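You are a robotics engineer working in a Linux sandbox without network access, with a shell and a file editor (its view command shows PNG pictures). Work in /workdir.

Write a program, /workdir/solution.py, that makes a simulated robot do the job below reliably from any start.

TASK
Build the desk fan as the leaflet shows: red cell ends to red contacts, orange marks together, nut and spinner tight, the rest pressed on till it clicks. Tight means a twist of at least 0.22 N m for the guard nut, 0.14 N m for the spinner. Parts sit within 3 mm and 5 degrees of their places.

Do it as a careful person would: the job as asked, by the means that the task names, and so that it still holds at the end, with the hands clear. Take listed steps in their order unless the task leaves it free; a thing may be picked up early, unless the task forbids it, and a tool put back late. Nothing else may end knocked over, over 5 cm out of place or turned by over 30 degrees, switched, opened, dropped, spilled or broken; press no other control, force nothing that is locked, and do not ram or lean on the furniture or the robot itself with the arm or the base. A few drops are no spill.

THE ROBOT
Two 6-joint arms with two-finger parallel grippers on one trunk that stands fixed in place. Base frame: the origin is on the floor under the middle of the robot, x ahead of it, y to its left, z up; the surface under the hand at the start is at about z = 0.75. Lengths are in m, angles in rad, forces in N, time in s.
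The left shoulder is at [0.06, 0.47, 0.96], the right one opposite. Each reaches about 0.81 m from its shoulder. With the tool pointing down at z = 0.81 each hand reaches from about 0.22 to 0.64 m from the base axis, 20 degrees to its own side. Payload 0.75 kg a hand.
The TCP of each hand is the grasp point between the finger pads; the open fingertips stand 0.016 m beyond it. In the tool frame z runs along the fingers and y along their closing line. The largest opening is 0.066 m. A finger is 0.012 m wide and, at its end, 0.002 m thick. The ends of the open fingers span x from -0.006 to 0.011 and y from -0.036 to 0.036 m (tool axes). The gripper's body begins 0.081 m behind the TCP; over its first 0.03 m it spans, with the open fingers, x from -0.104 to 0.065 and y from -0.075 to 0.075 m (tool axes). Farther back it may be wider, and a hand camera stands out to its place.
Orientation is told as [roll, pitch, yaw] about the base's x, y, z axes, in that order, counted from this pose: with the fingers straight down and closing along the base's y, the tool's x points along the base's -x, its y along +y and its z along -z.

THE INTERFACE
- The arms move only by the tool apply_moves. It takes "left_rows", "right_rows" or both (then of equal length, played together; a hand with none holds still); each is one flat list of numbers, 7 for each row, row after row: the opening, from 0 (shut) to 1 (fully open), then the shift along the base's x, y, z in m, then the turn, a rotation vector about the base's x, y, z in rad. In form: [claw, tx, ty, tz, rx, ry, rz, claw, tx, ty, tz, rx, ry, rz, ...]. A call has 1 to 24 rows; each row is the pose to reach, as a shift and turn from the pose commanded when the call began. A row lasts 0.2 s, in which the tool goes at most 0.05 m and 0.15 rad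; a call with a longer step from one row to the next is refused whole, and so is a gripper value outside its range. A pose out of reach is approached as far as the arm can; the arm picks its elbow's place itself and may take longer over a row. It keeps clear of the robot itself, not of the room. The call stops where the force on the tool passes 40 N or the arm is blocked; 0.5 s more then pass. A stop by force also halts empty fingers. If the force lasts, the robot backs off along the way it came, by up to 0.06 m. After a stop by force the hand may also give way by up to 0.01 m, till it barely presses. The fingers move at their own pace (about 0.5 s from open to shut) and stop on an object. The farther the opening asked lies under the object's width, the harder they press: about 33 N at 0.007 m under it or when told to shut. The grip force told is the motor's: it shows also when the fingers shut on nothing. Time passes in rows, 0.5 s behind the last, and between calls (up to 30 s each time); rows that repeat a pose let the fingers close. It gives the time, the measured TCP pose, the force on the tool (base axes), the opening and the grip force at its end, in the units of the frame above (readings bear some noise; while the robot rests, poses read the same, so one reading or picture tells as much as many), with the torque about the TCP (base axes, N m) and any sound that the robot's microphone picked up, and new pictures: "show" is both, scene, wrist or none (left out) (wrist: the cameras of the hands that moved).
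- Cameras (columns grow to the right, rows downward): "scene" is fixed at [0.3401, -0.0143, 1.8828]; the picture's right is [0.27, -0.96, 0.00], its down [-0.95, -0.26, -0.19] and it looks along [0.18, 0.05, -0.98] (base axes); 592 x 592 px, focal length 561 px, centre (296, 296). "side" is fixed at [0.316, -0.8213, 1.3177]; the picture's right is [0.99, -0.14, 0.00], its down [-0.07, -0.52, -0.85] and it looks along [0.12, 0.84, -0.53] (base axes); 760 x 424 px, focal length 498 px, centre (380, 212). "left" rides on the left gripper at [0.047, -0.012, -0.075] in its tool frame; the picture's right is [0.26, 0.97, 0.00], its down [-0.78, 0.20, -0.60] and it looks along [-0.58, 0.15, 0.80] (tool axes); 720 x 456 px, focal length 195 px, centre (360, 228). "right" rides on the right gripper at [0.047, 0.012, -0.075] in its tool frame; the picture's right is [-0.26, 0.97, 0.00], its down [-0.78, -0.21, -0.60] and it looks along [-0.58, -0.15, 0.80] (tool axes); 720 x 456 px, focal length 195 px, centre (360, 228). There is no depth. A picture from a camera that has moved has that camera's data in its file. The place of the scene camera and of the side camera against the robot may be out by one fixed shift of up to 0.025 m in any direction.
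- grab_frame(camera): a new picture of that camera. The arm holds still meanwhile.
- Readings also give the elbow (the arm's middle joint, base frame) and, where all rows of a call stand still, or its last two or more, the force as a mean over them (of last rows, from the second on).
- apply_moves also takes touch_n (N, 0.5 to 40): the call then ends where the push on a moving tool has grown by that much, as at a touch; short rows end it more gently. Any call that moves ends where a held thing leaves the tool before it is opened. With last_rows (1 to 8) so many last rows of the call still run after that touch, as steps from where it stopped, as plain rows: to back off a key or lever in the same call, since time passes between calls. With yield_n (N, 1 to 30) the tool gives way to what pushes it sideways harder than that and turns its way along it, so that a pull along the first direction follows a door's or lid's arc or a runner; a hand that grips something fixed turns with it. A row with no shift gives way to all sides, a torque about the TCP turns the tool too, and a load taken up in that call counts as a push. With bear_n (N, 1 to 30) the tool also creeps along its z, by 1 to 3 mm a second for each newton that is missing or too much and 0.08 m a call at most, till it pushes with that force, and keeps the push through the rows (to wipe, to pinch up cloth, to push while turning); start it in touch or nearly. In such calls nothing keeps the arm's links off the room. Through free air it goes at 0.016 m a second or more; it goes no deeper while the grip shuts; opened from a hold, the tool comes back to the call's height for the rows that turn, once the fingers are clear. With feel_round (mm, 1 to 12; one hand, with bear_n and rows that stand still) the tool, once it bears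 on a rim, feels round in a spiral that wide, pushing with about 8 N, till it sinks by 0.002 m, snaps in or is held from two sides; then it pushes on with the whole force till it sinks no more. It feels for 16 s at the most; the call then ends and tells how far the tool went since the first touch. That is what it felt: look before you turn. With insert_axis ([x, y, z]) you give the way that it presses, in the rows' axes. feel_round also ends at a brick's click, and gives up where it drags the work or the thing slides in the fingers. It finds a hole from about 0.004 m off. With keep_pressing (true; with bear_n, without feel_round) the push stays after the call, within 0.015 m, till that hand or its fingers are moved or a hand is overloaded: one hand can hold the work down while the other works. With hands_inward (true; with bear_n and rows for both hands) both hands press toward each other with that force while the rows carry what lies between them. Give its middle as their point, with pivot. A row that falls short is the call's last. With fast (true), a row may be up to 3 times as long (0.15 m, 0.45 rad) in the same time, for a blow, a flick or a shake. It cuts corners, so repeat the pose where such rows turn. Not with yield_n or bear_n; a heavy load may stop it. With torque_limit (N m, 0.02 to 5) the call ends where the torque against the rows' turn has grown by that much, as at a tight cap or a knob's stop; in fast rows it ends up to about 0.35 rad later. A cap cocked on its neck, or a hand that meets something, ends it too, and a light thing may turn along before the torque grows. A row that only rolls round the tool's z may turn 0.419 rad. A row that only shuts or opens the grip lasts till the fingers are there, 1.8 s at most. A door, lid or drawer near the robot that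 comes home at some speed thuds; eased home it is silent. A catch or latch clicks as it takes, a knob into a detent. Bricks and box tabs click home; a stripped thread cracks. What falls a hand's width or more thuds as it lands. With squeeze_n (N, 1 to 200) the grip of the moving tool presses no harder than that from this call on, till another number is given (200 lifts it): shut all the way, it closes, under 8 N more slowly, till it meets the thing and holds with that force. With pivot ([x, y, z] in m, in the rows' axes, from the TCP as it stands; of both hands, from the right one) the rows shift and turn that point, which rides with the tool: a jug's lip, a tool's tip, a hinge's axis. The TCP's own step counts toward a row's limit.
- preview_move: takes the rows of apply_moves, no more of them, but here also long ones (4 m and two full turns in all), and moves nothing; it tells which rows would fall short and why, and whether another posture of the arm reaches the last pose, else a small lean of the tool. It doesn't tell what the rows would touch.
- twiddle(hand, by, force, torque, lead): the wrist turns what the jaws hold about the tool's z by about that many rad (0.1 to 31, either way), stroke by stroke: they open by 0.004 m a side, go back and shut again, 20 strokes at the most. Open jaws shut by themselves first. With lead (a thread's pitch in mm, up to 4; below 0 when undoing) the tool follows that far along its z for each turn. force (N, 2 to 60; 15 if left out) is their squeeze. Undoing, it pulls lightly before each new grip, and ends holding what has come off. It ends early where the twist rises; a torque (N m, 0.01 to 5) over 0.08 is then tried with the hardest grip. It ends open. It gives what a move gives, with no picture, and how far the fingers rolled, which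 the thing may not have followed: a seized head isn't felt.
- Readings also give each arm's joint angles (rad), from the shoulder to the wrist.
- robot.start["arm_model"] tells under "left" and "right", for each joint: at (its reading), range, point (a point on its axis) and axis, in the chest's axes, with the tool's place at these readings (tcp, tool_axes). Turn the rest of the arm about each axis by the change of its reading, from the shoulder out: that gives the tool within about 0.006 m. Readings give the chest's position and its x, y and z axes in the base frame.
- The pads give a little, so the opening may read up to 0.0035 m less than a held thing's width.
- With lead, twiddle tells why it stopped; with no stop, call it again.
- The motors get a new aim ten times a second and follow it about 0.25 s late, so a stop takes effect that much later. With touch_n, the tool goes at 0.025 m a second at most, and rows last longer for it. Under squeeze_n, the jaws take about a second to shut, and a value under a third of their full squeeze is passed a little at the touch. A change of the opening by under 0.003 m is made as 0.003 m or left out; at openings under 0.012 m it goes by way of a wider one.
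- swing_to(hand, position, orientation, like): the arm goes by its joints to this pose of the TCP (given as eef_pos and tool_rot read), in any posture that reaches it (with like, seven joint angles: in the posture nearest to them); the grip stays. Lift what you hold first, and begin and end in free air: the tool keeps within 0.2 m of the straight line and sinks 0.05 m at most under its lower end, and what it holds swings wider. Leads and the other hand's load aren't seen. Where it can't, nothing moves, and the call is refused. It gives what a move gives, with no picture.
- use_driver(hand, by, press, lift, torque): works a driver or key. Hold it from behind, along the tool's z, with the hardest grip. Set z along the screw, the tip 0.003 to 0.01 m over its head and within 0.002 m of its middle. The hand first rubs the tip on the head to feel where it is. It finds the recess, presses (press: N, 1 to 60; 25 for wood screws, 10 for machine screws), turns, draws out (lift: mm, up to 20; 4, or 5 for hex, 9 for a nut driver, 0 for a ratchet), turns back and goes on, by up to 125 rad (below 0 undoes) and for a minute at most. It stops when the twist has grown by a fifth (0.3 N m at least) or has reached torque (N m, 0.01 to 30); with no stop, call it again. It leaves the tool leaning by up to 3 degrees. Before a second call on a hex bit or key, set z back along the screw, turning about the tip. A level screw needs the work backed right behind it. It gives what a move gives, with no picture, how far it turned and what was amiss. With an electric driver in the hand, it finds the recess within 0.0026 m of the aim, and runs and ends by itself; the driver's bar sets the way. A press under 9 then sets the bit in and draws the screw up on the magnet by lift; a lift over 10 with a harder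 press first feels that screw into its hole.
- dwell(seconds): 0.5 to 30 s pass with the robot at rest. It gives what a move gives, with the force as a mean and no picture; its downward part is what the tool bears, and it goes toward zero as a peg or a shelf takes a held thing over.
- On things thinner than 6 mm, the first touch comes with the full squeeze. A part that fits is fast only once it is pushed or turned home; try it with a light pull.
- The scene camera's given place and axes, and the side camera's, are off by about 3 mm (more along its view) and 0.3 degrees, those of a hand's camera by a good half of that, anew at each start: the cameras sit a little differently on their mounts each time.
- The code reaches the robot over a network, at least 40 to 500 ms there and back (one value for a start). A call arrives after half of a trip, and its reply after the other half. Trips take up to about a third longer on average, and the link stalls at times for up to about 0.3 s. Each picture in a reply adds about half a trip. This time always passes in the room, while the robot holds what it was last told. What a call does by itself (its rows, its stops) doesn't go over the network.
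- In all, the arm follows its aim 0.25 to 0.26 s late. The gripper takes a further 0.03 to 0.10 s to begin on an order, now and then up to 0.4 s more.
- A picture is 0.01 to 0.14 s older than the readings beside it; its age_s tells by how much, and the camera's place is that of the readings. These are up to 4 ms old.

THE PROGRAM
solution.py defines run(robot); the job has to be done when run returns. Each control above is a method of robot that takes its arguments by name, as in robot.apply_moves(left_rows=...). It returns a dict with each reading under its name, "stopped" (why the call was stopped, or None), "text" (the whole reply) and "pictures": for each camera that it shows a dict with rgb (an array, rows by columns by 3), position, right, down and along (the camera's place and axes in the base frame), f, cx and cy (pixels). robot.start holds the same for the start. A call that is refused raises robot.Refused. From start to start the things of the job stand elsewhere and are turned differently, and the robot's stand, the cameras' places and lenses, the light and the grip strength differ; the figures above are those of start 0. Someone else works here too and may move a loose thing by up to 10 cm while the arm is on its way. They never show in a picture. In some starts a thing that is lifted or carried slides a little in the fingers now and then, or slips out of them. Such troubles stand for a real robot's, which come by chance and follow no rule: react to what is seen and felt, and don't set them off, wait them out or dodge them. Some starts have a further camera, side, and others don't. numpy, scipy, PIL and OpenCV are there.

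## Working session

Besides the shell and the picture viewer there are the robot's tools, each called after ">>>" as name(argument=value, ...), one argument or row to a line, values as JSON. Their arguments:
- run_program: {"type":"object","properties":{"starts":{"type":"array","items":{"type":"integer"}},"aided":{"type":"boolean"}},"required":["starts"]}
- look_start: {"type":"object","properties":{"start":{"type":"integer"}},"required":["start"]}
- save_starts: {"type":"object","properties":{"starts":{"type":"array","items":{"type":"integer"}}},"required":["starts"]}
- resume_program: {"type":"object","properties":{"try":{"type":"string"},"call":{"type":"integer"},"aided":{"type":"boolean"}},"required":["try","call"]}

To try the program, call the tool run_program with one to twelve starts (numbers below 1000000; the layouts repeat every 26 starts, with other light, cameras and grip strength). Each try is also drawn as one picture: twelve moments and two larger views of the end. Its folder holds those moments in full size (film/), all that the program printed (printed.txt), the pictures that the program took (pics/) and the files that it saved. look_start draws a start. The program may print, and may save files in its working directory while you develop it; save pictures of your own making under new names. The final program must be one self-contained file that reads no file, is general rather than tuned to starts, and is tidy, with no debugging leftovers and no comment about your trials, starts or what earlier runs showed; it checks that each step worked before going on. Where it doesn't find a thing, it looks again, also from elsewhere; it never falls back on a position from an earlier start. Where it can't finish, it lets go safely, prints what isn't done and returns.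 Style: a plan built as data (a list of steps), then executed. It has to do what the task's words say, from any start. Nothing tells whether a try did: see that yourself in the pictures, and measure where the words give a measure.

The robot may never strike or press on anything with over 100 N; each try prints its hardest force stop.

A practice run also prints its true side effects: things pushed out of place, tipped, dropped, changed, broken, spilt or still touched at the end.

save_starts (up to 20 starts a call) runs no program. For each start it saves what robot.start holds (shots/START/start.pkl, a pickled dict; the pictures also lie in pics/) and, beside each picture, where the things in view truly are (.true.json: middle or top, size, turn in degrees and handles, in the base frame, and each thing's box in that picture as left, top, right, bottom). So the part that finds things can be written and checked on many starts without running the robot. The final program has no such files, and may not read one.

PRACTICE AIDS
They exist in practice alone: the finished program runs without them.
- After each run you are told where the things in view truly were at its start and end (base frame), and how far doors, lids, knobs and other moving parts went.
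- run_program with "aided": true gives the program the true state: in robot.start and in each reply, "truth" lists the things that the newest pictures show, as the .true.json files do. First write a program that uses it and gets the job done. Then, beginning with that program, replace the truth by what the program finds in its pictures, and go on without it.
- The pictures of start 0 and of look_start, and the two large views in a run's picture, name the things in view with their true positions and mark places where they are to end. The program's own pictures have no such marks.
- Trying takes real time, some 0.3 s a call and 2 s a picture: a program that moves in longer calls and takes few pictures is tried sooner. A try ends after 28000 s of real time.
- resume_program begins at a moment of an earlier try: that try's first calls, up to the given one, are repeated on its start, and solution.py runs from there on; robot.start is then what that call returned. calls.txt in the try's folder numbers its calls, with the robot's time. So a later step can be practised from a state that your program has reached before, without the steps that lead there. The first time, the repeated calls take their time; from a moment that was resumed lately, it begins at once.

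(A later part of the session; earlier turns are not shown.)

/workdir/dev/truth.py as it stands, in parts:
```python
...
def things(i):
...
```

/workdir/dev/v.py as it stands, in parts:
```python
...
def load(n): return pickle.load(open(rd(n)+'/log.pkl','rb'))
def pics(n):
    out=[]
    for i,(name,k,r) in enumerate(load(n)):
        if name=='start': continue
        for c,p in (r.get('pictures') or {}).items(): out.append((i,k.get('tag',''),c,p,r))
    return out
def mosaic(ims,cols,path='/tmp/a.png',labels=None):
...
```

```bash
cd /workdir; cat dev/g0.py; cat dev/sh1.py; cat dev/v.py; cat dev/truth.py
```

```text
import numpy as np, cv2
from scipy.spatial.transform import Rotation as Rot
MM=1e-3
def rv(v): return cv2.Rodrigues(np.asarray(v,float))[0]
def logr(R): return Rot.from_matrix(R).as_rotvec()
def Rz(a): return rv([0,0,a])
def frame(p=(0,0,0),R=None):
    T=np.eye(4); T[:3,3]=p
    if R is not None: T[:3,:3]=R
    return T
def inv(T): return frame(-T[:3,:3].T@T[:3,3],T[:3,:3].T)
def apply(T,P): return np.asarray(P)@T[:3,:3].T+T[:3,3]
def nudge(T,d): return frame(T[:3,3]+d[:3],rv(d[3:])@T[:3,:3])
class View:
    def __init__(s,p):
        s.rgb=p['rgb']; R=np.array([p['right'],p['down'],p['along']]).T
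        u,_,vt=np.linalg.svd(R); s.T0=frame(p['position'],u@vt); s.T=s.T0.copy()
        s.f=p['f']; s.c=np.array([p['cx'],p['cy']])-0.5
        s.img=cv2.GaussianBlur(s.rgb.astype(np.float32),(0,0),0.6)
    def project(s,P):
        X=(P-s.T[:3,3])@s.T[:3,:3]
        return X[...,:2]/np.maximum(X[...,2:],1e-4)*s.f+s.c
    def lines(s,P,D):
        X=(P-s.T[:3,3])@s.T[:3,:3]; z=np.maximum(X[:,2:],1e-4)
        m=np.cross(X,D@s.T[:3,:3]); m/=np.linalg.norm(m[:,:2],axis=1,keepdims=True)+1e-12
        return X[:,:2]/z*s.f+s.c, m[:,:2], (m*s.f/z)@s.T[:3,:3].T
    def inside(s,u,m=3):
        h,w=s.rgb.shape[:2]; return (u[...,0]>m)&(u[...,0]<w-1-m)&(u[...,1]>m)&(u[...,1]<h-1-m)
    def sample(s,img,u):
        u=u.astype(np.float32)
        return cv2.remap(img,u[...,0],u[...,1],cv2.INTER_LINEAR,borderMode=cv2.BORDER_REPLICATE)
    def profile(s,u,n,t):
        tang=n[:,::-1]*[1,-1]
        q=u[:,None]+n[:,None]*t[None,:,None]
        return sum(s.sample(s.img,q+k*tang[:,None]) for k in (-1,0,1))/3
    def edges(s,u,n,reach,step=0.5):
        t=np.arange(-reach-1,reach+1.01,step)
        c=s.profile(u,n,t); g=np.linalg.norm(c[:,2:]-c[:,:-2],axis=2); t=t[1:-1]
        pk=(g[:,1:-1]>=g[:,2:])&(g[:,1:-1]>g[:,:-2])
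        sat=g[:,1:-1]/(g[:,1:-1]+15)
        sc=pk*sat*np.exp(-0.5*(t[1:-1]/(0.7*reach))**2)
        k=sc.argmax(1)+1; i=np.arange(len(u))
        a,b,c=g[i,k-1],g[i,k],g[i,k+1]
        d=t[k]+step*np.clip(0.5*(a-c)/(a-2*b+c-1e-6),-.5,.5)
        return d,(sc.max(1)>0)*b**2/(b**2+8**2)
    def ray(s,u):
        u=np.asarray(u,float); d=np.concatenate([(u-s.c)/s.f,np.ones(u.shape[:-1]+(1,))],-1)
        return d@s.T[:3,:3].T
    def on_plane(s,u,z):
        d=s.ray(u); return s.T[:3,3]+d*((z-s.T[2,3])/d[...,2:])
class Shape:
    """profile: closed polyline (r,z) mm; rings: circles; walls: profile segments with outlines"""
    def __init__(s,profile,rings=None,walls=None,lines=(),open_=()):
        s.prof=np.array(profile,float)*MM
        seg=np.hstack([s.prof[:-1],s.prof[1:]])
        s.seg=np.array([q for i,q in enumerate(seg) if i not in open_])
        s.rings=np.array(rings,float)*MM if rings is not None else np.unique(s.prof[s.prof[:,0]>0],axis=0)
        s.walls=[q for q in s.seg if q[3]-q[1]>2*MM and abs(q[0]-q[2])<1e-6] if walls is None else [np.array([r,a,r,b])*MM for r,a,b in walls]
    def blocks(s,P,eye):
        d=eye-P; L=np.linalg.norm(d,axis=1,keepdims=True); d=d/L
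        r0,z0,r1,z1=s.seg.T; z1=np.where(abs(z1-z0)<1e-6,z0+1e-6,z1)
        k=(r1-r0)/(z1-z0); e=r0+k*(P[:,2:]-z0); f=k*d[:,2:]
        a=(d[:,:2]**2).sum(1,keepdims=True)-f*f; b=(P[:,:2]*d[:,:2]).sum(1,keepdims=True)-e*f; c=(P[:,:2]**2).sum(1,keepdims=True)-e*e
        disc=b*b-a*c; root=np.sqrt(np.maximum(disc,0)); hit=np.zeros(len(P),bool)
        for sg in (-1,1):
            t=(-b+sg*root)/(a+1e-18); h=(P[:,2:]+t*d[:,2:]-z0)/(z1-z0)
            hit|=((disc>0)&(t>0.3*MM)&(t<L)&(h>=0)&(h<=1)).any(1)
        return hit
    def points(s,eye,gap):
        P=[];D=[];I=[]
        for i,(r,z) in enumerate(s.rings):
            a=np.linspace(0,2*np.pi,int(np.clip(2*np.pi*r/gap,12,160)),endpoint=False)
            P.append(np.c_[r*np.cos(a),r*np.sin(a),z+0*a]); D.append(np.c_[-np.sin(a),np.cos(a),0*a]); I+=[i]*len(a)
        rho=np.hypot(*eye[:2]); az=np.arctan2(eye[1],eye[0])
        for j,(r,z0,_,z1) in enumerate(s.walls):
            if rho<r*1.1: continue
            n=int(max(1,(z1-z0)/gap*rho/np.linalg.norm(eye-[0,0,z0])))
            z=z0+(z1-z0)*(np.arange(n)+.5)/n
            for sg in (-1,1):
                a=az+sg*np.arccos(r/rho)
                P.append(np.c_[r*np.cos(a)+0*z,r*np.sin(a)+0*z,z]); D.append(np.tile([0,0,sg],(n,1))); I+=[100+j]*n
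        P=np.vstack(P);D=np.vstack(D);I=np.array(I)
        ok=~s.blocks(P,eye)
        return P[ok],D[ok],I[ok]
def world_points(v,sh,T,px=3):
    eye=apply(inv(T),v.T[:3,3])
    P,D,I=sh.points(eye,px*np.linalg.norm(eye)/v.f*0.8)
    return apply(T,P),D@T[:3,:3].T,I
def dark(v):
    if not hasattr(v,'mask'):
        im=cv2.GaussianBlur(v.img,(0,0),1.2)
        m=((im.max(2)<95)&(im[...,1]-im[...,0]<0.17*im[...,1]+3)).astype(np.uint8)
        m=cv2.morphologyEx(m,cv2.MORPH_OPEN,np.ones((5,5),np.uint8))
        n,l,st,_=cv2.connectedComponentsWithStats(m); m=np.isin(l,[i for i in range(1,n) if st[i,4]>4000]).astype(np.uint8)
        v.mask=cv2.dilate(m,np.ones((9,9),np.uint8))>0
    return v.mask
def usable(v,u):
    ok=v.inside(u); q=np.round(u[ok]).astype(int); ok[ok]=~dark(v)[q[:,1],q[:,0]]; return ok
def draw(v,items,s=2,box=None,px=3):
    im=cv2.resize(v.rgb,None,fx=s,fy=s,interpolation=cv2.INTER_CUBIC)
    for sh,T in items:
        P,D,I=world_points(v,sh,T,px); u=v.project(P); u=u[usable(v,u)]
        for q in (u+.5)*s-.5: cv2.circle(im,tuple(np.round(q*8).astype(int)),6,(255,0,255),-1,cv2.LINE_AA,3)
    if box is not None: im=im[max(0,box[1]*s):box[3]*s,max(0,box[0]*s):box[2]*s]
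    return im[::-1,::-1]
def field(v,sig):
    gx=cv2.Sobel(v.img,cv2.CV_32F,1,0)/8; gy=cv2.Sobel(v.img,cv2.CV_32F,0,1)/8
    xx,yy,xy=(gx*gx).sum(2),(gy*gy).sum(2),(gx*gy).sum(2)
    return cv2.GaussianBlur(np.dstack([xx-yy,2*xy])/(xx+yy+100)[...,None],(0,0),sig)
SHAPES={
'desk fan base':Shape([(0,0),(70,0),(70,26),(67,26),(67,4),(14,4),(14,20),(11,20),(11,4),(0,4)],rings=[(70,26),(67,26),(70,0)]),
'base lid':Shape([(14,0),(66,0),(66,6),(70,6),(70,9),(19,9),(19,26),(14,26),(14,0)],rings=[(70,9),(70,6),(14,26)]),
'deep guard':Shape([(75,24),(75,44),(73,44),(73,24),(75,24)],rings=[(75,44),(11,2)]),
'domed guard':Shape([(75,0),(75,8),(73,8),(73,0),(75,0)],rings=[(75,8),(75,0)]),
'guard nut':Shape([(12,0),(19.3,0),(19.3,16),(12,16),(12,0)]),
'spinner':Shape([(0,0),(13.3,0),(13.3,16),(0,16)]),
'speed wheel':Shape([(0,0),(10.7,0),(10.7,18),(0,18)]),
'hub cap':Shape([(0,8),(17,8),(17,16),(15,18),(0,18)]),
'motor pod':Shape([(0,0),(23,0),(27,8),(27,50),(10,50),(10,68),(3,68),(3,101),(0,101)],rings=[(23,0),(27,50)]),
'column':Shape([(0,0),(11,0),(11,16),(14,16),(14,74),(8,74),(8,86),(0,86)],rings=[(14,74),(8,86)]),
'battery cell':Shape([(0,-32.5),(9,-32.5),(9,32.5),(0,32.5)]),
}
def truth_items(tl,S=SHAPES):
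    out=[]
    for a in tl:
        if a['name'] not in S: continue
        R=Rz(np.radians(a['yaw'])); p=np.array([*a['centre'][:2],a['foot_top_z'][0]])
        if a['name']=='battery cell': R=R@rv([0,np.pi/2,0]); p[2]=a['centre'][2]
        if a['name'] in('desk fan base','base lid'): p=p+R@[0,0.0015,0]
        out.append((a['name'],frame(p,R)))
    return out
def fit_cam(v,items,coarse=True):
    def pts():
        L=[world_points(v,sh,T) for sh,T in items]
        return np.vstack([l[0] for l in L]),np.vstack([l[1] for l in L])
    if coarse:
        P,D=pts(); u,n,g=v.lines(P,D); ok=v.inside(u,-10); P,u,n=P[ok],u[ok],n[ok]
        w=np.c_[n[:,0]**2-n[:,1]**2,2*n[:,0]*n[:,1]]
        rng=np.random.default_rng(0); tcp=apply(v.T0,[0,0,0.085])
        X=rng.normal(size=(3000,6))*np.r_[[.006]*3,[.045]*3]
        for sig,sc in [(4,.4),(3,.25),(2,.15),(1.5,.08),(1,.04),(1,0)]:
            F=field(v,sig)*~dark(v)[...,None]
            Rm=Rot.from_rotvec(X[:,3:]).as_matrix()
            c=tcp+X[:,:3]+Rm@(v.T0[:3,3]-tcp); Rc=Rm@v.T0[:3,:3]
            Y=(P[None]-c[:,None])@Rc; U=Y[...,:2]/Y[...,2:]*v.f+v.c
            s=(v.sample(F,U)*w).sum((1,2)); o=np.argsort(-s)
            best=frame(c[o[0]],Rc[o[0]])
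            X=np.repeat(X[o[:50]],30,0); X[1:]+=rng.normal(size=(len(X)-1,6))*np.r_[[.008]*3,[.04]*3]*sc
        v.T=best
    for reach in [4,3,3,2,2,1.5,1.5]:
        P,D=pts(); u,n,g=v.lines(P,D); ok=usable(v,u); P,u,n,g=P[ok],u[ok],n[ok],g[ok]
        d,w=v.edges(u,n,reach); w=w/(1+(d/(0.4*reach))**2)
        J=-np.c_[g,np.cross(P-v.T[:3,3],g)]
        H=(J.T*w)@J+np.diag([1e4]*3+[1e2]*3)
        v.T=nudge(v.T,np.linalg.solve(H,(J.T*w)@d))
    return w.mean(),len(w),np.sqrt(np.diag(np.linalg.inv(H)))
from g0 import *
S=SHAPES
S['desk fan base']=Shape([(0,0),(68,0),(70,2),(70,26),(68,26),(67,25),(67,5),(16,5),(16,24),(13,24),(12,23),(12,5),(0,5)],rings=[(70,26),(67,25),(67,5),(16,5),(16,24),(12,23),(70,2),(12,5)],walls=[(70,2,26),(16,5,24)])
S['domed guard']=Shape([(70,0),(72,2),(72,6),(75,6),(75,14),(69,14),(69,0),(70,0),(0,30),(22,30),(22,42),(13,42),(12,41),(12,35),(0,35)],open_=[7],rings=[(75,6),(75,14),(69,14),(22,42),(12,41),(12,35),(72,2),(22,30)],walls=[(75,6,14)])
S['deep guard']=Shape([(75,22),(75,44),(73,44),(72,43),(72,22),(75,22),(12,0),(28,0),(28,3),(12,3),(12,0)],open_=[5],rings=[(75,44),(72,43),(72,22),(75,22),(12,3),(28,3)],walls=[(75,22,44)])
S['propeller']=Shape([(4,0),(18,0),(18,23),(4,23),(4,0)],rings=[(18,23),(4,23),(18,0)],walls=[(18,0,23)])
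S['base lid']=Shape([(14,0),(66,0),(66,6),(70,6),(70,10),(21,10),(21,26),(15.5,26),(14,24.5),(14,0)],rings=[(70,10),(70,6),(14,24.5),(21,26),(21,10)],walls=[])
S['column']=Shape([(0,0),(10.5,0),(12,1.5),(12,21),(14,21),(14,73),(13,74),(9,74),(9,84.5),(7.5,86),(0,86)],rings=[(14,73),(9,84.5),(12,1.5),(9,74),(14,21),(14,60),(14,56)],walls=[(12,2,20),(14,21,73),(9,74,84)])
S['motor pod']=Shape([(0,0),(22,0),(27,8),(27,44),(12,44),(12,61),(10,63),(4,63),(4,99),(2,101),(0,101)],rings=[(22,0),(27,44),(12,44),(27,8),(12,61),(4,63),(4,99)],walls=[(27,8,44),(12,44,61),(4,63,99)])
S['hub cap']=Shape([(0,0),(10.5,0),(12,1.5),(12,7),(17,7),(17,15),(14,18),(0,18)],rings=[(12,1.5),(17,7),(17,15),(14,18)])
S['spinner']=Shape([(0,0),(13.6,0),(13.6,13),(12,16),(0,16)])
import pickle,numpy as np,cv2,glob,sys
from PIL import Image
def rd(n): return sorted(glob.glob(f'/workdir/runs/{int(n):03d}_*' if not isinstance(n,tuple) else f'/workdir/runs/{n[0]:03d}_*start{n[1]}'))[0]
def load(n): return pickle.load(open(rd(n)+'/log.pkl','rb'))
def pics(n):
    out=[]
    for i,(name,k,r) in enumerate(load(n)):
        if name=='start': continue
        for c,p in (r.get('pictures') or {}).items(): out.append((i,k.get('tag',''),c,p,r))
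    return out
def mosaic(ims,cols,path='/tmp/a.png',labels=None):
    h=max(i.shape[0] for i in ims); w=max(i.shape[1] for i in ims)
    rows=(len(ims)+cols-1)//cols
    M=np.zeros((h*rows,w*cols,3),np.uint8)
    for j,im in enumerate(ims):
        if im.ndim==2: im=np.dstack([im]*3)
        im=np.ascontiguousarray(im.astype(np.uint8))
        if labels: cv2.putText(im,str(labels[j]),(3,14),0,0.5,(255,255,0),1)
        M[h*(j//cols):h*(j//cols)+im.shape[0],w*(j%cols):w*(j%cols)+im.shape[1]]=im
    Image.fromarray(M).save(path)
def up(im,s): return cv2.resize(np.ascontiguousarray(im),None,fx=s,fy=s,interpolation=cv2.INTER_CUBIC)
import json,glob,pickle,numpy as np
def things(i):
    out=[]
    for c in ['scene','side','left','right']:
        try: t=json.load(open(f'/workdir/shots/{i}/pics/000_{c}.true.json'))['things']
        except FileNotFoundError: continue
        for a in t:
            if not any(b['name']==a['name'] and b.get('centre')==a.get('centre') for b in out): out.append(a)
    return out
```

View /workdir/start0/pics/000_scene.png

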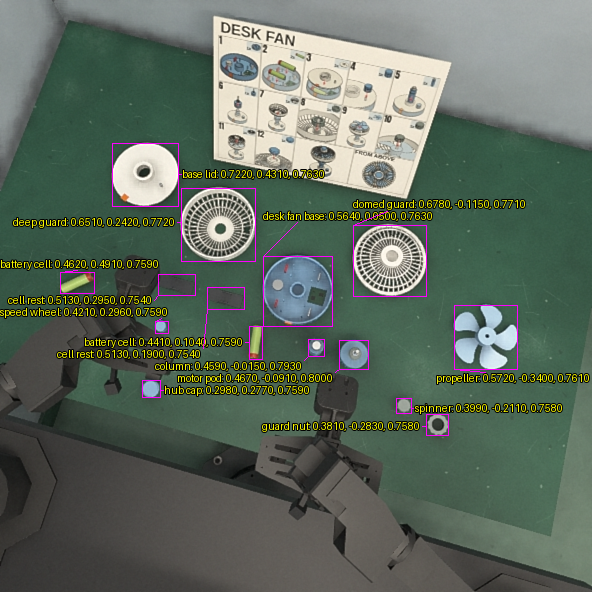

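View /workdir/start0/pics/000_side.png

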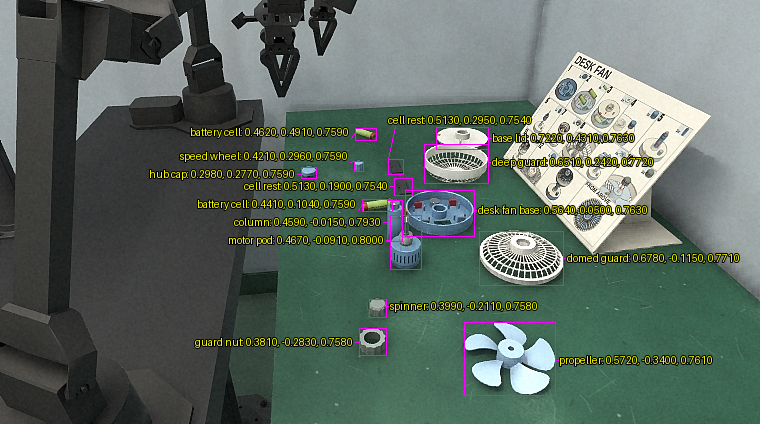

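```bash
cd /workdir; cat dev/kin.py; cat dev/t3.py; cat dev/t5.py; python -c "
import pickle
s=pickle.load(open('shots/0/start.pkl','rb'))
print(s['arm_model']); print(s['text'][:1500]); print(s.keys())"
```

```text
from v import *; from g0 import *
def chain(m,q):
    R=np.eye(3); t=np.zeros(3); A=[];Pn=[]
    for a,p,q0,qq in zip(m['axis'],m['point'],m['at'],q):
        a=R@np.array(a); p=R@np.array(p)+t; A.append(a);Pn.append(p+[0,0,.96])
        r=rv(a*(qq-q0)); R=r@R; t=r@(t-p)+p
    return np.array(A),np.array(Pn),R@m['tcp']+t+[0,0,.96],R@np.array(m['tool_axes']).T
if __name__=='__main__':
  np.set_printoptions(precision=1,suppress=True,linewidth=200)
  V=pickle.load(open('views.pkl','rb'))
  for st in(8,24):
    M=pickle.load(open(f'../shots/{st}/start.pkl','rb'))['arm_model']
    for h in('left','right'):
        Js=[];es=[];Ws=[];ds=[]
        for d in V:
            if d['st']!=st or d['hand']!=h: continue
            A,Pn,tcp,R=chain(M[h],d['r'][h+'_joint angles']); v=View(d['pic']); c=v.T0[:3,3]
            tcp2=np.array(d['r'][h+'_eef_pos'])
            e=np.r_[d['T'][:3,3]-c,logr(d['T'][:3,:3]@v.T0[:3,:3].T)]
            J=np.c_[np.cross(A,c-Pn),A].T[:,[0,1,3,4,5,6]]
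            Jc=np.zeros((6,6)); Jc[:3,:3]=R; Jc[3:,3:]=R
            Jb=np.eye(6); Jb[:3,3:]=np.cross(np.eye(3),c-Pn[1]).T
            Js.append(np.c_[J,Jc,Jb]); es.append(e); Ws.append(np.linalg.inv(np.linalg.inv(d['H'])*10+np.diag([.0007**2]*3+[.003**2]*3))); ds.append((d,tcp2-c,tcp-tcp2))
        for prior in([.05]*6+[.002]*3+[.004]*3+[1e-5]*6,[.05]*6+[.005]*3+[.05]*3+[.02]*3+[.03]*3):
            w=np.ones(len(Js))
            for it in range(5):
                H=np.diag(1/np.array(prior)**2)+sum(k*J.T@W@J for J,W,k in zip(Js,Ws,w)); x=np.linalg.solve(H,sum(k*J.T@W@e for J,W,e,k in zip(Js,Ws,es,w)))
                r=np.array([e-J@x for e,J in zip(es,Js)]); chi=np.array([a@W@a for a,W in zip(r,Ws)]); w=1/(1+chi/30)
            print(st,h,len(r),'joints',np.degrees(x[:6]),'cam',x[6:9]*1e3,np.degrees(x[9:12]),'base',x[12:15]*1e3,np.degrees(x[15:]),'med',np.median(abs(r),0)*np.r_[[1e3]*3,[57.3]*3],np.median(chi).round(1))
        print('fk',np.abs([d[2] for d in ds]).max(0)*1e3)
from v import *; from sh1 import *; from truth import things
V=pickle.load(open('views.pkl','rb'))
np.set_printoptions(precision=2,suppress=True,linewidth=200)
TI={st:truth_items(things(st)) for st in (8,24)}; T0={st:[T.copy() for n,T in TI[st]] for st in TI}
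vs=[]
for d in V:
    v=View(d['pic']); v.T=d['T']
    if d['tag'][:3] in('pro','mot','pod'): v.T=v.T0.copy(); fit_cam(v,[(S[n],T) for n,T in TI[d['st']]])
    vs.append(v)
idx={};N=0
def add(k,n):
    global N; idx[k]=N; N+=n
for i in range(len(V)): add(('v',i),6)
for st in TI:
    for k in range(len(TI[st])): add(('o',st,k),3)
for n,s in S.items():
    for i in range(len(s.rings)): add((n,i),2)
    for i in range(len(s.walls)): add((n,100+i),2)
for it,reach in enumerate([3,3,2.5,2,2,2,1.5,1.5,1.5,1.5]):
    H=np.zeros((N,N)); b=np.zeros(N); stat={}
    for i,(d,v) in enumerate(zip(V,vs)):
        for k,(n,T) in enumerate(TI[d['st']]):
            P,D,I=world_points(v,S[n],T); u,nn,g=v.lines(P,D); ok=usable(v,u)
            if ok.sum()<6: continue
            P,u,nn,g,I=P[ok],u[ok],nn[ok],g[ok],I[ok]
            e,w=v.edges(u,nn,reach); w=w/(1+(e/(0.4*reach))**2)
            near=np.linalg.norm(T[:3,3]-v.T[:3,3])<0.23
            J=np.zeros((len(P),N)); a=idx['v',i]; J[:,a:a+6]=-np.c_[g,np.cross(P-v.T[:3,3],g)]
            a=idx['o',d['st'],k]; J[:,a:a+2]=g[:,:2]; J[:,a+2]=np.cross(P-T[:3,3],g)[:,2]
            if near:
                Q=apply(inv(T),P); gl=g@T[:3,:3]; col=np.array([idx[n,j] for j in I]); ar=np.arange(len(P))
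                J[ar,col]=(gl[:,:2]*Q[:,:2]).sum(1)/np.linalg.norm(Q[:,:2],axis=1); J[ar,col+1]=gl[:,2]
                for j in set(I): stat.setdefault((n,j),[]).extend(w[I==j])
            else: w=w*0.5
            nz=np.flatnonzero(np.abs(J).sum(0)); J=J[:,nz]; H[np.ix_(nz,nz)]+=(J.T*w)@J; b[nz]+=(J.T*w)@e
        a=idx['v',i]; H[range(a,a+6),range(a,a+6)]+=[1e4]*3+[3e2]*3
    for st in TI:
        for k,(n,T) in enumerate(TI[st]):
            a=idx['o',st,k]; W=2e7 if n!='propeller' else 1e5; H[a,a]+=W;H[a+1,a+1]+=W;H[a+2,a+2]+=1e3; b[a:a+2]+=W*(T0[st][k][:2,3]-T[:2,3])
    for k,a in idx.items():
        if k[0] in S: H[a,a]+=3e6; H[a+1,a+1]+=3e6
    for n in('desk fan base','deep guard'): a=idx[n,0]; H[a+1,a+1]+=1e13
    x=np.linalg.solve(H,b)
    for i,v in enumerate(vs): a=idx['v',i]; v.T=nudge(v.T,x[a:a+6])
    for st in TI:
        for k,(n,T) in enumerate(TI[st]): a=idx['o',st,k]; T[:]=nudge(T,np.r_[x[a:a+2],0,0,0,x[a+2]])
    for n,s in S.items():
        old=s.rings.copy()
        for i in range(len(s.rings)):
            a=idx[n,i]; s.rings[i]+=x[a:a+2]
        if not hasattr(s,'r0'):
            s.r0=old; s.w0=[w.copy() for w in s.walls]
            def pts(eye,gap,s=s):
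                r,w=s.rings,s.walls; s.rings,s.walls=s.r0,s.w0
                P,D,I=Shape.points(s,eye,gap); s.rings,s.walls=r,w
                for i in set(I):
                    m=I==i
                    if i<100: P[m,:2]*=r[i,0]/s.r0[i,0]; P[m,2]=r[i,1]
                    else: P[m,:2]*=w[i-100][0]/s.w0[i-100][0]
                return P,D,I
            s.points=pts; s.walls=[w.copy() for w in s.walls]
        for i in range(len(s.walls)): s.walls[i][0]+=x[idx[n,100+i]]
C=np.linalg.inv(H)
for n,s in S.items():
    print(n,' '.join(f'({r*1e3:.1f},{z*1e3:.1f}|{np.mean(stat.get((n,i),[0])):.2f})' for i,(r,z) in enumerate(s.rings)),'walls',[round(float(w[0])*1e3,1) for w in s.walls])
for i,(d,v) in enumerate(zip(V,vs)): d['T']=v.T; a=idx['v',i]; d['H']=H[a:a+6,a:a+6]
for st in TI: print(st,[(n[:6],((T[:2,3]-t[:2,3])*1e3).round(1).tolist()) for (n,T),t in zip(TI[st],T0[st])])
pickle.dump(V,open('views.pkl','wb')); pickle.dump(TI,open('poses.pkl','wb'))
from v import *; from g0 import *
np.set_printoptions(precision=2,suppress=True,linewidth=200)
DOWN=np.diag([-1.,1,-1])
def mount(p,r,h):
    v=View(p); T=frame(r[h+'_eef_pos'],Rot.from_euler('xyz',r[h+'_tool_rot']).as_matrix()@DOWN); v.T0=inv(T)@v.T0; v.T=v.T0.copy(); return v
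P=pics((5,8)); L=load((5,8))
FV=[(mount(P[j][3],L[P[j][0]-1][2],P[j][2]),L[P[j][0]-1][2][P[j][2]+'_gripper_width'],P[j][2]) for j in range(47,57)]
SV=[]
for st in range(40):
    s=pickle.load(open(f'../shots/{st}/start.pkl','rb'))
    for h in('left','right'): SV.append((mount(s['pictures'][h],s,h),0.066,h if st==8 else (st,h)))
for h in (0,1):
    with np.printoptions(precision=5): print(np.mean([v.T for v,_,_ in SV[h::2]],0), np.std([v.T[:3,3] for v,_,_ in SV[h::2]],0))
v=FV[0][0]
pts=dict(tipN=[(700,55),(1091,151),(806,881),(1002,929)],tipF=[(701,112),(1068,198),(798,933),(982,976)],rootF=[(415,630),(1163,695),(590,1450),(1037,1495)],
 htip=[(650,143),(1114,244),(769,973),(1016,1025)],hroot=[(361,639),(1225,716),(572,1459),(1079,1501)],hknee=[(397,297),(1325,457),(633,1142),(1168,1230)],
 hnear=[(143,365),(1523,568),(520,1220),(1316,1334)],knee=[(420,162),(1360,355),(665,1010),(1205,1123)],rootN=[(36,405),(1595,610),(463,1257),(1375,1380)],hk2=[(200,298),(1495,507),(555,1156),(1292,1274)])
cfg=[(-1,.033),(1,.033),(-1,.0165),(1,.0165)]
def rays(us):
    for (X,Y),(s,hw) in zip(us,cfg):
        d=v.ray([(X-1)/3+60,(Y%800-1)/3+150]); o=v.T[:3,3]*[1,s,1]-[0,hw,0]; d=d*[1,s,1]; yield o,d/np.linalg.norm(d)
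X={}
for k,us in pts.items():
    R=list(rays(us)); A=sum(np.eye(3)-np.outer(d,d) for o,d in R); x=np.linalg.solve(A,sum(o-d*(d@o) for o,d in R)); X[k]=x
    print(k,x*1e3,[round(float(np.linalg.norm(np.cross(x-o,d)))*1e3,2) for o,d in R])
R=list(rays([(165,92),(1510,372),(437,943),(1355,1138)])); N=np.array([np.cross(d,X['tipN']-o) for o,d in R]); d=np.linalg.svd(N)[2][2]; X['back']=X['tipN']+d/d[2]*-0.045; print(X['back']*1e3)
def seg(a,b,s0,s1): return np.array([X[a]+(X[b]-X[a])*s for s in(s0,s1)])
E=np.array([seg('tipN','tipF',.15,.85),seg('tipF','rootF',.03,.9),seg('tipN','back',.05,.9),seg('hknee','hk2',.1,.9),seg('hnear','hroot',.1,.35)])
ALL=FV+SV; keys={k:i for i,k in enumerate(dict.fromkeys(k for _,_,k in ALL))}; C=np.zeros((len(keys),6))
t=[np.linspace(0,1,n) for n in(8,40,40,12,10)]
def model(w):
    P=[];D=[];W=[];S=[]
    for s in(-1,1):
        for j,(e,tt) in enumerate(zip(E,t)):
            if j>2 and w<0.06: continue
            P.append((e[0]+np.outer(tt,e[1]-e[0])+[0,w/2,0])*[1,s,1]); D.append(np.tile((e[1]-e[0])*[1,s,1],(len(tt),1)))
            ww=np.zeros((len(tt),10)); ww[:,2*j]=1-tt; ww[:,2*j+1]=tt; W.append(ww); S+=[s]*len(tt)
    return np.vstack(P),np.vstack(D),np.vstack(W),np.array(S)
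for v,w,k in ALL:
    v.img=cv2.GaussianBlur(np.sqrt(v.rgb.astype(np.float32)*255),(0,0),.6)
    if w>.06:
        P,D,_,_=model(w); u,n,g=v.lines(P,D); ww=np.c_[n[:,0]**2-n[:,1]**2,2*n[:,0]*n[:,1]]
        G=np.mgrid[-7:7.1:.7,-7:7.1:.7,-7:7.1:.7].reshape(3,-1).T*MM
        sc=(v.sample(field(v,1.5),v.project(P[None]-G[:,None]))*ww).sum((1,2)); C[keys[k],:3]=G[sc.argmax()]
    v.img=cv2.GaussianBlur(v.rgb.astype(np.float32),(0,0),.6)
for reach in(3,3,2,2,2,2):
    N=30+6*len(keys); H=np.zeros((N,N)); b=np.zeros(N); rs=[]
    for v,w,k in ALL:
        if w<.01: continue
        v.T=nudge(v.T0,C[keys[k]]); P,D,W,S=model(w); u,n,g=v.lines(P,D); e,wt=v.edges(u,n,reach); wt=wt/(1+(e/.4/reach)**2)*v.inside(u)
        J=np.zeros((len(P),N)); J[:,:30]=(W[:,:,None]*(g*np.c_[S*S,S,S*S])[:,None]).reshape(-1,30); a=30+6*keys[k]; J[:,a:a+6]=-np.c_[g,np.cross(P-v.T[:3,3],g)]
        H+=(J.T*wt)@J; b+=(J.T*wt)@e; rs.append(np.sqrt((wt*e*e).sum()/wt.sum()))
    pr=np.r_[[1e4]*30,np.tile([1/.0015**2]*3+[1/.003**2]*3,len(keys))]; H+=np.diag(pr); b[30:]-=pr[30:]*C.ravel()
    x=np.linalg.solve(H,b); E+=x[:30].reshape(5,2,3); C+=x[30:].reshape(-1,6)
print(np.percentile(rs,[10,50,90,100])); print((E*1e3).round(2).tolist()); sc=np.r_[[1e3]*3,[57.3]*3]
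print(C.std(0)*sc,C[::2].mean(0)*sc,C[1::2].mean(0)*sc); print(C[:2]*sc, C[[keys[24,'left'],keys[24,'right']]]*sc, np.abs(C).max(0)*sc)
{'left': {'at': [0.69377, 0.06493, 0.0, 1.45927, 0.00209, 1.63328, 0.69063], 'range': [[-3.05433, 3.05433], [-1.81514, 1.22173], [0.0, 0.0], [0.03491, 3.10669], [-3.05433, 3.05433], [-1.8326, 2.19911], [-3.05433, 3.05433]], 'point': [[0.06, 0.47, -0.048], [0.06, 0.47, 0.0], [0.06, 0.47, 0.0], [0.1207, 0.4195, 0.2955], [0.2743, 0.2918, 0.3048], [0.3511, 0.2279, 0.3095], [0.3497, 0.2288, 0.2048]], 'axis': [[0.0, 0.0, -1.0], [0.6394, 0.7688, 0.0], [0.0, 0.0, 0.0], [0.6394, 0.7688, 0.0], [-0.768, 0.6387, -0.0466], [0.6395, 0.7688, -0.002], [0.0135, -0.0086, 0.9999]], 'slides': [False, False, False, False, False, False, False], 'tcp': [0.3485, 0.2296, 0.1098], 'tool_axes': [[-0.9999, 0.0024, 0.0127], [0.0025, 1.0, 0.0085], [-0.0127, 0.0086, -0.9999]]}, 'right': {'at': [1.07739, 0.45745, 0.0, 0.83881, 0.00087, 1.86227, 1.07146], 'range': [[-3.05433, 3.05433], [-1.81514, 1.22173], [0.0, 0.0], [0.03491, 3.10669], [-3.05433, 3.05433], [-1.8326, 2.19911], [-3.05433, 3.05433]], 'point': [[0.06, -0.47, -0.0481], [0.06, -0.47, 0.0], [0.06, -0.47, 0.0], [0.1481, -0.3063, 0.2429], [0.2392, -0.1367, 0.2971], [0.2848, -0.0519, 0.3242], [0.2839, -0.0534, 0.2195]], 'axis': [[0.0, 0.0, 1.0], [-0.8807, 0.4736, 0.0], [0.0, 0.0, 0.0], [-0.8807, 0.4736, 0.0], [0.4559, 0.8477, 0.2712], [-0.8809, 0.4734, 0.0009], [-0.0088, -0.0145, -0.9999]], 'slides': [False, False, False, False, False, False, False], 'tcp': [0.2831, -0.0548, 0.1245], 'tool_axes': [[-1.0, -0.0054, 0.0081], [-0.0055, 0.9999, -0.0144], [-0.008, -0.0145, -0.9999]]}}
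time_s: 0.0
left_eef_pos: [0.3485, 0.2297, 1.0699]
left_tool_rot: [0.008, 0.012, -0.002]
left_force: [0.5, 0.8, 0.0]
left_ft_torque: [0.04, 0.0, 0.0]
left_gripper_width: 0.0659
left_finger_force: 0.0
left_joint angles: [0.693, 0.065, 0.0, 1.459, 0.002, 1.634, 0.691]
left_elbow: [0.1211, 0.4201, 1.2561]
right_eef_pos: [0.2832, -0.0549, 1.0844]
right_tool_rot: [-0.014, 0.009, 0.005]
right_force: [-0.2, -0.7, -1.2]
right_ft_torque: [-0.03, -0.06, -0.03]
right_gripper_width: 0.0659
right_finger_force: 0.1
right_joint angles: [1.077, 0.457, 0.0, 0.84, 0.002, 1.862, 1.072]
right_elbow: [0.1479, -0.306, 1.2033]
chest position: [0.0001, 0.0002, 0.9601]
chest axes: [[1.0, 0.0, 0.0], [0.0, 1.0, 0.0], [0.0, 0.0, 1.0]]
dict_keys(['stopped', 'text', 'time_s', 'left_eef_pos', 'left_tool_rot', 'left_force', 'left_ft_torque', 'left_gripper_width', 'left_finger_force', 'left_joint angles', 'left_elbow', 'right_eef_pos', 'right_tool_rot', 'right_force', 'right_ft_torque', 'right_gripper_width', 'right_finger_force', 'right_joint angles', 'right_elbow', 'chest position', 'chest axes', 'pictures', 'arm_model'])
```

```bash
cd /workdir/dev; python -c "
from truth import *
for i in range(26):
    t=things(i); s=pickle.load(open(f'/workdir/shots/{i}/start.pkl','rb'))
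    print(i,' '.join(f\"{''.join(w[:3] for w in a['name'].split()[-2:])}({a['centre'][0]:.2f},{a['centre'][1]:.2f})\" for a in sorted(t,key=lambda a:a['name']) if 'rest' not in a['name']), [a['yaw'] for a in t if 'fan base' in a['name']])
"
```

```text
0 baslid(0.72,0.43) batcel(0.44,0.10) batcel(0.46,0.49) col(0.46,-0.01) deegua(0.65,0.24) fanbas(0.56,0.05) domgua(0.68,-0.12) guanut(0.38,-0.28) hubcap(0.30,0.28) motpod(0.47,-0.09) pro(0.57,-0.34) spewhe(0.42,0.30) spi(0.40,-0.21) [-90.0]
1 baslid(0.71,0.36) batcel(0.33,0.45) batcel(0.57,0.37) col(0.46,-0.13) deegua(0.59,0.17) fanbas(0.51,0.00) domgua(0.58,-0.18) guanut(0.43,-0.24) hubcap(0.57,0.29) motpod(0.31,-0.26) pro(0.50,-0.38) spewhe(0.27,0.14) spi(0.35,-0.01) [-90.0]
2 baslid(0.67,0.34) batcel(0.44,-0.18) batcel(0.34,0.15) col(0.49,-0.27) deegua(0.60,0.14) fanbas(0.49,-0.05) domgua(0.61,-0.22) guanut(0.32,-0.30) hubcap(0.41,0.15) motpod(0.33,-0.18) pro(0.49,-0.47) spewhe(0.41,0.39) spi(0.37,-0.00) [-90.0]
3 baslid(0.61,0.39) batcel(0.44,0.34) batcel(0.47,0.06) col(0.48,-0.19) deegua(0.65,0.13) fanbas(0.43,-0.07) domgua(0.62,-0.25) guanut(0.49,-0.40) hubcap(0.42,0.40) motpod(0.60,-0.03) pro(0.71,-0.44) spewhe(0.31,0.08) spi(0.38,-0.19) [-167.0]
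4 baslid(0.57,0.34) batcel(0.40,0.07) batcel(0.37,0.41) col(0.65,0.01) deegua(0.60,0.16) fanbas(0.52,-0.00) domgua(0.60,-0.17) guanut(0.30,-0.17) hubcap(0.52,0.48) motpod(0.54,-0.46) pro(0.53,-0.34) spewhe(0.38,0.24) spi(0.39,-0.18) [-90.0]
5 baslid(0.65,0.34) batcel(0.33,-0.04) batcel(0.27,0.44) col(0.46,-0.40) deegua(0.58,0.13) fanbas(0.46,-0.05) domgua(0.56,-0.22) guanut(0.38,-0.21) hubcap(0.36,0.36) motpod(0.63,-0.03) pro(0.64,-0.40) spewhe(0.34,0.04) spi(0.28,-0.28) [-90.0]
6 baslid(0.60,0.45) batcel(0.53,0.31) batcel(0.29,0.10) col(0.34,-0.26) deegua(0.60,0.18) fanbas(0.51,0.00) domgua(0.59,-0.17) guanut(0.34,-0.06) hubcap(0.34,0.32) motpod(0.46,-0.21) pro(0.57,-0.38) spewhe(0.36,0.18) spi(0.40,-0.24) [-90.0]
7 baslid(0.72,0.37) batcel(0.33,0.14) batcel(0.31,0.34) col(0.47,-0.24) deegua(0.57,0.18) fanbas(0.51,0.00) domgua(0.64,-0.18) guanut(0.50,-0.51) hubcap(0.34,0.49) motpod(0.35,-0.10) pro(0.55,-0.36) spewhe(0.48,0.28) spi(0.47,-0.11) [-90.0]
8 baslid(0.66,0.30) batcel(0.32,0.21) batcel(0.45,-0.05) col(0.61,-0.01) deegua(0.56,0.12) fanbas(0.34,-0.20) fanlea(0.77,-0.09) domgua(0.52,-0.22) guanut(0.44,-0.35) hubcap(0.29,-0.03) motpod(0.52,-0.08) pro(0.57,-0.43) spewhe(0.41,0.39) spi(0.34,-0.46) [89.0]
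9 baslid(0.59,0.39) batcel(0.32,0.02) batcel(0.37,0.26) col(0.30,0.17) deegua(0.65,0.18) fanbas(0.51,0.00) domgua(0.60,-0.17) guanut(0.42,-0.31) hubcap(0.56,0.53) motpod(0.29,-0.11) pro(0.57,-0.43) spewhe(0.52,0.12) spi(0.49,-0.13) [-90.0]
10 baslid(0.71,0.40) batcel(0.36,0.14) batcel(0.42,-0.11) col(0.48,-0.27) deegua(0.59,0.19) fanbas(0.56,-0.02) domgua(0.62,-0.23) guanut(0.47,-0.41) hubcap(0.53,0.37) motpod(0.38,-0.31) pro(0.60,-0.44) spewhe(0.33,0.23) spi(0.40,-0.20) [-86.0]
11 baslid(0.67,0.38) batcel(0.36,0.23) batcel(0.39,0.08) col(0.64,0.04) deegua(0.59,0.17) fanbas(0.51,0.00) domgua(0.59,-0.20) guanut(0.32,-0.23) hubcap(0.53,0.33) motpod(0.37,-0.11) pro(0.60,-0.44) spewhe(0.36,0.32) spi(0.47,-0.33) [-90.0]
12 baslid(0.71,0.40) batcel(0.40,-0.19) batcel(0.43,0.30) col(0.33,-0.04) deegua(0.64,0.21) fanbas(0.51,0.01) domgua(0.61,-0.17) guanut(0.46,-0.19) hubcap(0.31,0.29) motpod(0.38,0.12) pro(0.68,-0.41) spewhe(0.37,0.44) spi(0.47,-0.35) [-89.0]
13 baslid(0.59,0.40) batcel(0.29,0.13) batcel(0.29,0.05) col(0.38,-0.21) deegua(0.54,0.17) fanbas(0.48,-0.05) domgua(0.52,-0.22) guanut(0.36,-0.36) hubcap(0.33,0.22) motpod(0.33,-0.04) pro(0.71,-0.33) spewhe(0.35,0.36) spi(0.55,-0.42) [-91.0]
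14 baslid(0.63,0.34) batcel(0.32,0.11) batcel(0.43,0.30) col(0.60,0.00) deegua(0.55,0.12) fanbas(0.44,-0.04) fanlea(0.78,-0.02) domgua(0.55,-0.24) guanut(0.57,-0.10) hubcap(0.49,0.43) motpod(0.29,-0.07) pro(0.53,-0.46) spewhe(0.39,0.37) spi(0.37,-0.18) [180.0]
15 baslid(0.63,0.29) batcel(0.32,0.27) batcel(0.57,0.45) col(0.39,-0.45) deegua(0.63,0.12) fanbas(0.56,-0.05) domgua(0.62,-0.23) guanut(0.40,-0.16) hubcap(0.41,0.29) motpod(0.44,-0.03) pro(0.70,-0.42) spewhe(0.44,0.07) spi(0.41,-0.25) [-88.0]
16 baslid(0.70,0.32) batcel(0.45,0.12) batcel(0.37,-0.01) col(0.41,-0.21) deegua(0.58,0.13) fanbas(0.54,-0.05) domgua(0.57,-0.22) guanut(0.50,-0.40) hubcap(0.46,0.29) motpod(0.38,-0.10) pro(0.64,-0.44) spewhe(0.29,0.09) spi(0.33,-0.34) [-92.0]
17 baslid(0.59,0.43) batcel(0.32,0.25) batcel(0.41,0.15) col(0.45,-0.14) deegua(0.60,0.22) fanbas(0.53,0.05) domgua(0.59,-0.14) guanut(0.42,-0.41) hubcap(0.33,0.42) motpod(0.39,-0.23) pro(0.74,-0.35) spewhe(0.38,-0.03) spi(0.59,-0.40) [-92.0]
18 baslid(0.70,0.32) batcel(0.55,0.30) batcel(0.41,0.07) col(0.49,-0.21) deegua(0.64,0.12) fanbas(0.53,-0.05) domgua(0.65,-0.21) guanut(0.35,-0.36) hubcap(0.55,0.39) motpod(0.52,-0.40) pro(0.68,-0.38) spewhe(0.40,0.14) spi(0.58,-0.49) [-91.0]
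19 baslid(0.52,0.52) batcel(0.66,0.11) batcel(0.38,0.30) col(0.44,-0.19) deegua(0.62,0.26) fanbas(0.34,0.05) domgua(0.56,-0.02) guanut(0.52,-0.25) hubcap(0.48,0.12) motpod(0.61,-0.16) pro(0.76,-0.30) spewhe(0.30,0.39) spi(0.32,-0.10) [-71.0]
20 baslid(0.54,0.35) batcel(0.32,-0.16) batcel(0.31,0.28) col(0.45,-0.29) deegua(0.63,0.13) fanbas(0.51,-0.05) domgua(0.60,-0.21) guanut(0.30,-0.37) hubcap(0.41,0.27) motpod(0.69,-0.34) pro(0.61,-0.51) spewhe(0.33,0.18) spi(0.43,-0.40) [-90.0]
21 baslid(0.73,0.40) batcel(0.31,0.14) batcel(0.37,-0.02) col(0.39,-0.18) deegua(0.58,0.19) fanbas(0.53,0.00) domgua(0.62,-0.17) guanut(0.50,-0.27) hubcap(0.50,0.35) motpod(0.29,-0.37) pro(0.63,-0.40) spewhe(0.35,0.24) spi(0.43,-0.39) [-88.0]
22 baslid(0.67,0.40) batcel(0.41,0.02) batcel(0.29,0.17) col(0.73,-0.12) deegua(0.66,0.19) fanbas(0.58,-0.04) domgua(0.56,-0.23) guanut(0.54,-0.43) hubcap(0.49,0.44) motpod(0.42,-0.20) pro(0.74,-0.38) spewhe(0.41,0.11) spi(0.43,-0.48) [-92.0]
23 baslid(0.74,0.32) batcel(0.50,0.34) batcel(0.30,0.15) col(0.33,-0.01) deegua(0.59,0.12) fanbas(0.49,-0.06) domgua(0.58,-0.28) guanut(0.36,-0.14) hubcap(0.36,0.38) motpod(0.38,-0.47) pro(0.63,-0.50) spewhe(0.39,0.22) spi(0.45,-0.24) [-93.0]
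24 baslid(0.55,0.36) batcel(0.29,0.07) batcel(0.33,-0.13) col(0.42,-0.42) deegua(0.55,0.12) fanbas(0.46,-0.05) domgua(0.60,-0.23) guanut(0.48,-0.33) hubcap(0.48,0.23) motpod(0.38,-0.24) pro(0.64,-0.41) spewhe(0.29,0.34) spi(0.47,-0.52) [-90.0]
25 baslid(0.59,0.39) batcel(0.32,0.22) batcel(0.43,0.43) col(0.36,0.04) deegua(0.58,0.21) fanbas(0.52,0.05) domgua(0.63,-0.15) guanut(0.38,-0.17) hubcap(0.40,0.34) motpod(0.35,0.15) pro(0.67,-0.35) spewhe(0.51,0.53) spi(0.42,-0.31) [-89.0]
```

```bash
cd /workdir/dev; cat t8.py; python -c "
from v import *
V=pickle.load(open('views.pkl','rb'))
print([(i,d['tag'],d['st']) for i,d in enumerate(V)])
P=pics((5,8))
ims=[P[j][3]['rgb'][::-1,::-1] for j in (47,49)]+[d['pic']['rgb'][::-1,::-1] for d in V if d['tag'][:3] in('bas','des')][:4]
mosaic(ims,2)
print({k:v for k,v in P[47][3].items() if k!='rgb'})
"
```

```text
from v import *; from g0 import *
V=pickle.load(open('views.pkl','rb')); TI=pickle.load(open('poses.pkl','rb'))
def ortho(name,z,res=0.25,ext=76,sel=None):
    g=np.mgrid[ext:-ext:-res,-ext:ext:res]; P=np.dstack([g[1],g[0],0*g[0]+z])*MM; acc=[]
    for d in V:
        if d['tag']!=name and not(name=='desk fan base' and d['tag'].startswith('base_')): continue
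        v=View(d['pic']); v.T=d['T']; T=dict(TI[d['st']])[name]; u=v.project(apply(T,P))
        im=v.sample(v.img,u); ok=v.inside(u)&(v.sample(dark(v).astype(np.float32),u)<.5); im[~ok]=np.nan; acc.append(im)
    im=np.nan_to_num(np.nanmean(acc,0)).astype(np.uint8)
    for x in range(-70,71,10):
        cv2.putText(im,str(x),(int((x+ext)/res)-10,12),0,.35,(255,255,0)); cv2.putText(im,str(x),(0,int((ext-x)/res)+4),0,.35,(255,255,0))
        for y in range(-70,71,10): cv2.circle(im,(int((x+ext)/res),int((ext-y)/res)),1,(255,0,255),-1)
    return im
if __name__=='__main__':
    L=[('desk fan base',7),('desk fan base',15),('desk fan base',21),('desk fan base',26),('base lid',10),('base lid',20)]
    mosaic([ortho(*a) for a in L],3)
[(0, 'base_hi', 8), (1, 'base_lo', 8), (2, 'base_lo', 8), (3, 'base_lo', 8), (4, 'nut', 8), (5, 'nut', 8), (6, 'spinner', 8), (7, 'spinner', 8), (8, 'prop', 8), (9, 'prop', 8), (10, 'dome', 8), (11, 'dome', 8), (12, 'pod', 8), (13, 'pod', 8), (14, 'cell', 8), (15, 'cell', 8), (16, 'wheel', 8), (17, 'wheel', 8), (18, 'lid', 8), (19, 'lid', 8), (20, 'deep', 8), (21, 'deep', 8), (22, 'cap', 8), (23, 'cap', 8), (24, 'column', 8), (25, 'desk fan base', 8), (26, 'desk fan base', 8), (27, 'desk fan base', 8), (28, 'desk fan base', 8), (29, 'desk fan base', 8), (30, 'desk fan base', 8), (31, 'desk fan base', 8), (32, 'desk fan base', 8), (33, 'desk fan base', 8), (34, 'domed guard', 8), (35, 'domed guard', 8), (36, 'domed guard', 8), (37, 'domed guard', 8), (38, 'domed guard', 8), (39, 'domed guard', 8), (40, 'domed guard', 8), (41, 'domed guard', 8), (42, 'domed guard', 8), (43, 'propeller', 8), (44, 'propeller', 8), (45, 'propeller', 8), (46, 'propeller', 8), (47, 'propeller', 8), (48, 'propeller', 8), (49, 'propeller', 8), (50, 'propeller', 8), (51, 'propeller',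 8), (52, 'spinner', 8), (53, 'spinner', 8), (54, 'spinner', 8), (55, 'spinner', 8), (56, 'spinner', 8), (57, 'spinner', 8), (58, 'spinner', 8), (59, 'spinner', 8), (60, 'spinner', 8), (61, 'speed wheel', 8), (62, 'speed wheel', 8), (63, 'speed wheel', 8), (64, 'speed wheel', 8), (65, 'speed wheel', 8), (66, 'speed wheel', 8), (67, 'speed wheel', 8), (68, 'speed wheel', 8), (69, 'speed wheel', 8), (70, 'other', 8), (71, 'other', 8), (72, 'other', 8), (73, 'other', 8), (74, 'column', 24), (75, 'column', 24), (76, 'column', 24), (77, 'column', 24), (78, 'column', 24), (79, 'column', 24), (80, 'column', 24), (81, 'column', 24), (82, 'column', 24), (83, 'motor pod', 24), (84, 'motor pod', 24), (85, 'motor pod', 24), (86, 'motor pod', 24), (87, 'motor pod', 24), (88, 'motor pod', 24), (89, 'motor pod', 24), (90, 'motor pod', 24), (91, 'motor pod', 24), (92, 'guard nut', 24), (93, 'guard nut', 24), (94, 'guard nut', 24), (95, 'guard nut', 24), (96, 'guard nut', 24), (97, 'guard nut', 24), (98, 'guard nut', 24), (99, 'guard nut', 24), (100, 'guard nut', 24), (101, 'base lid', 24), (102, 'base lid', 24), (103, 'base lid', 24), (104, 'base lid', 24), (105, 'base lid', 24), (106, 'base lid', 24), (107, 'base lid', 24), (108, 'base lid', 24), (109, 'base lid', 24), (110, 'deep guard', 24), (111, 'deep guard', 24), (112, 'deep guard', 24), (113, 'deep guard', 24), (114, 'deep guard', 24), (115, 'deep guard', 24), (116, 'deep guard', 24), (117, 'deep guard', 24), (118, 'deep guard', 24), (119, 'hub cap', 24), (120, 'hub cap', 24), (121, 'hub cap', 24), (122, 'hub cap', 24), (123, 'hub cap', 24), (124, 'hub cap', 24), (125, 'hub cap', 24), (126, 'hub cap', 24), (127, 'hub cap', 24)]
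{'position': array([0.5295, 0.4374, 1.145 ]), 'right': array([-0.1049,  0.9714, -0.213 ]), 'down': array([-0.056 ,  0.2081,  0.9765]), 'along': array([0.9929, 0.1143, 0.0326]), 'f': 195.3, 'cx': 360.0, 'cy': 228.0, 'age_s': 0.068}
```

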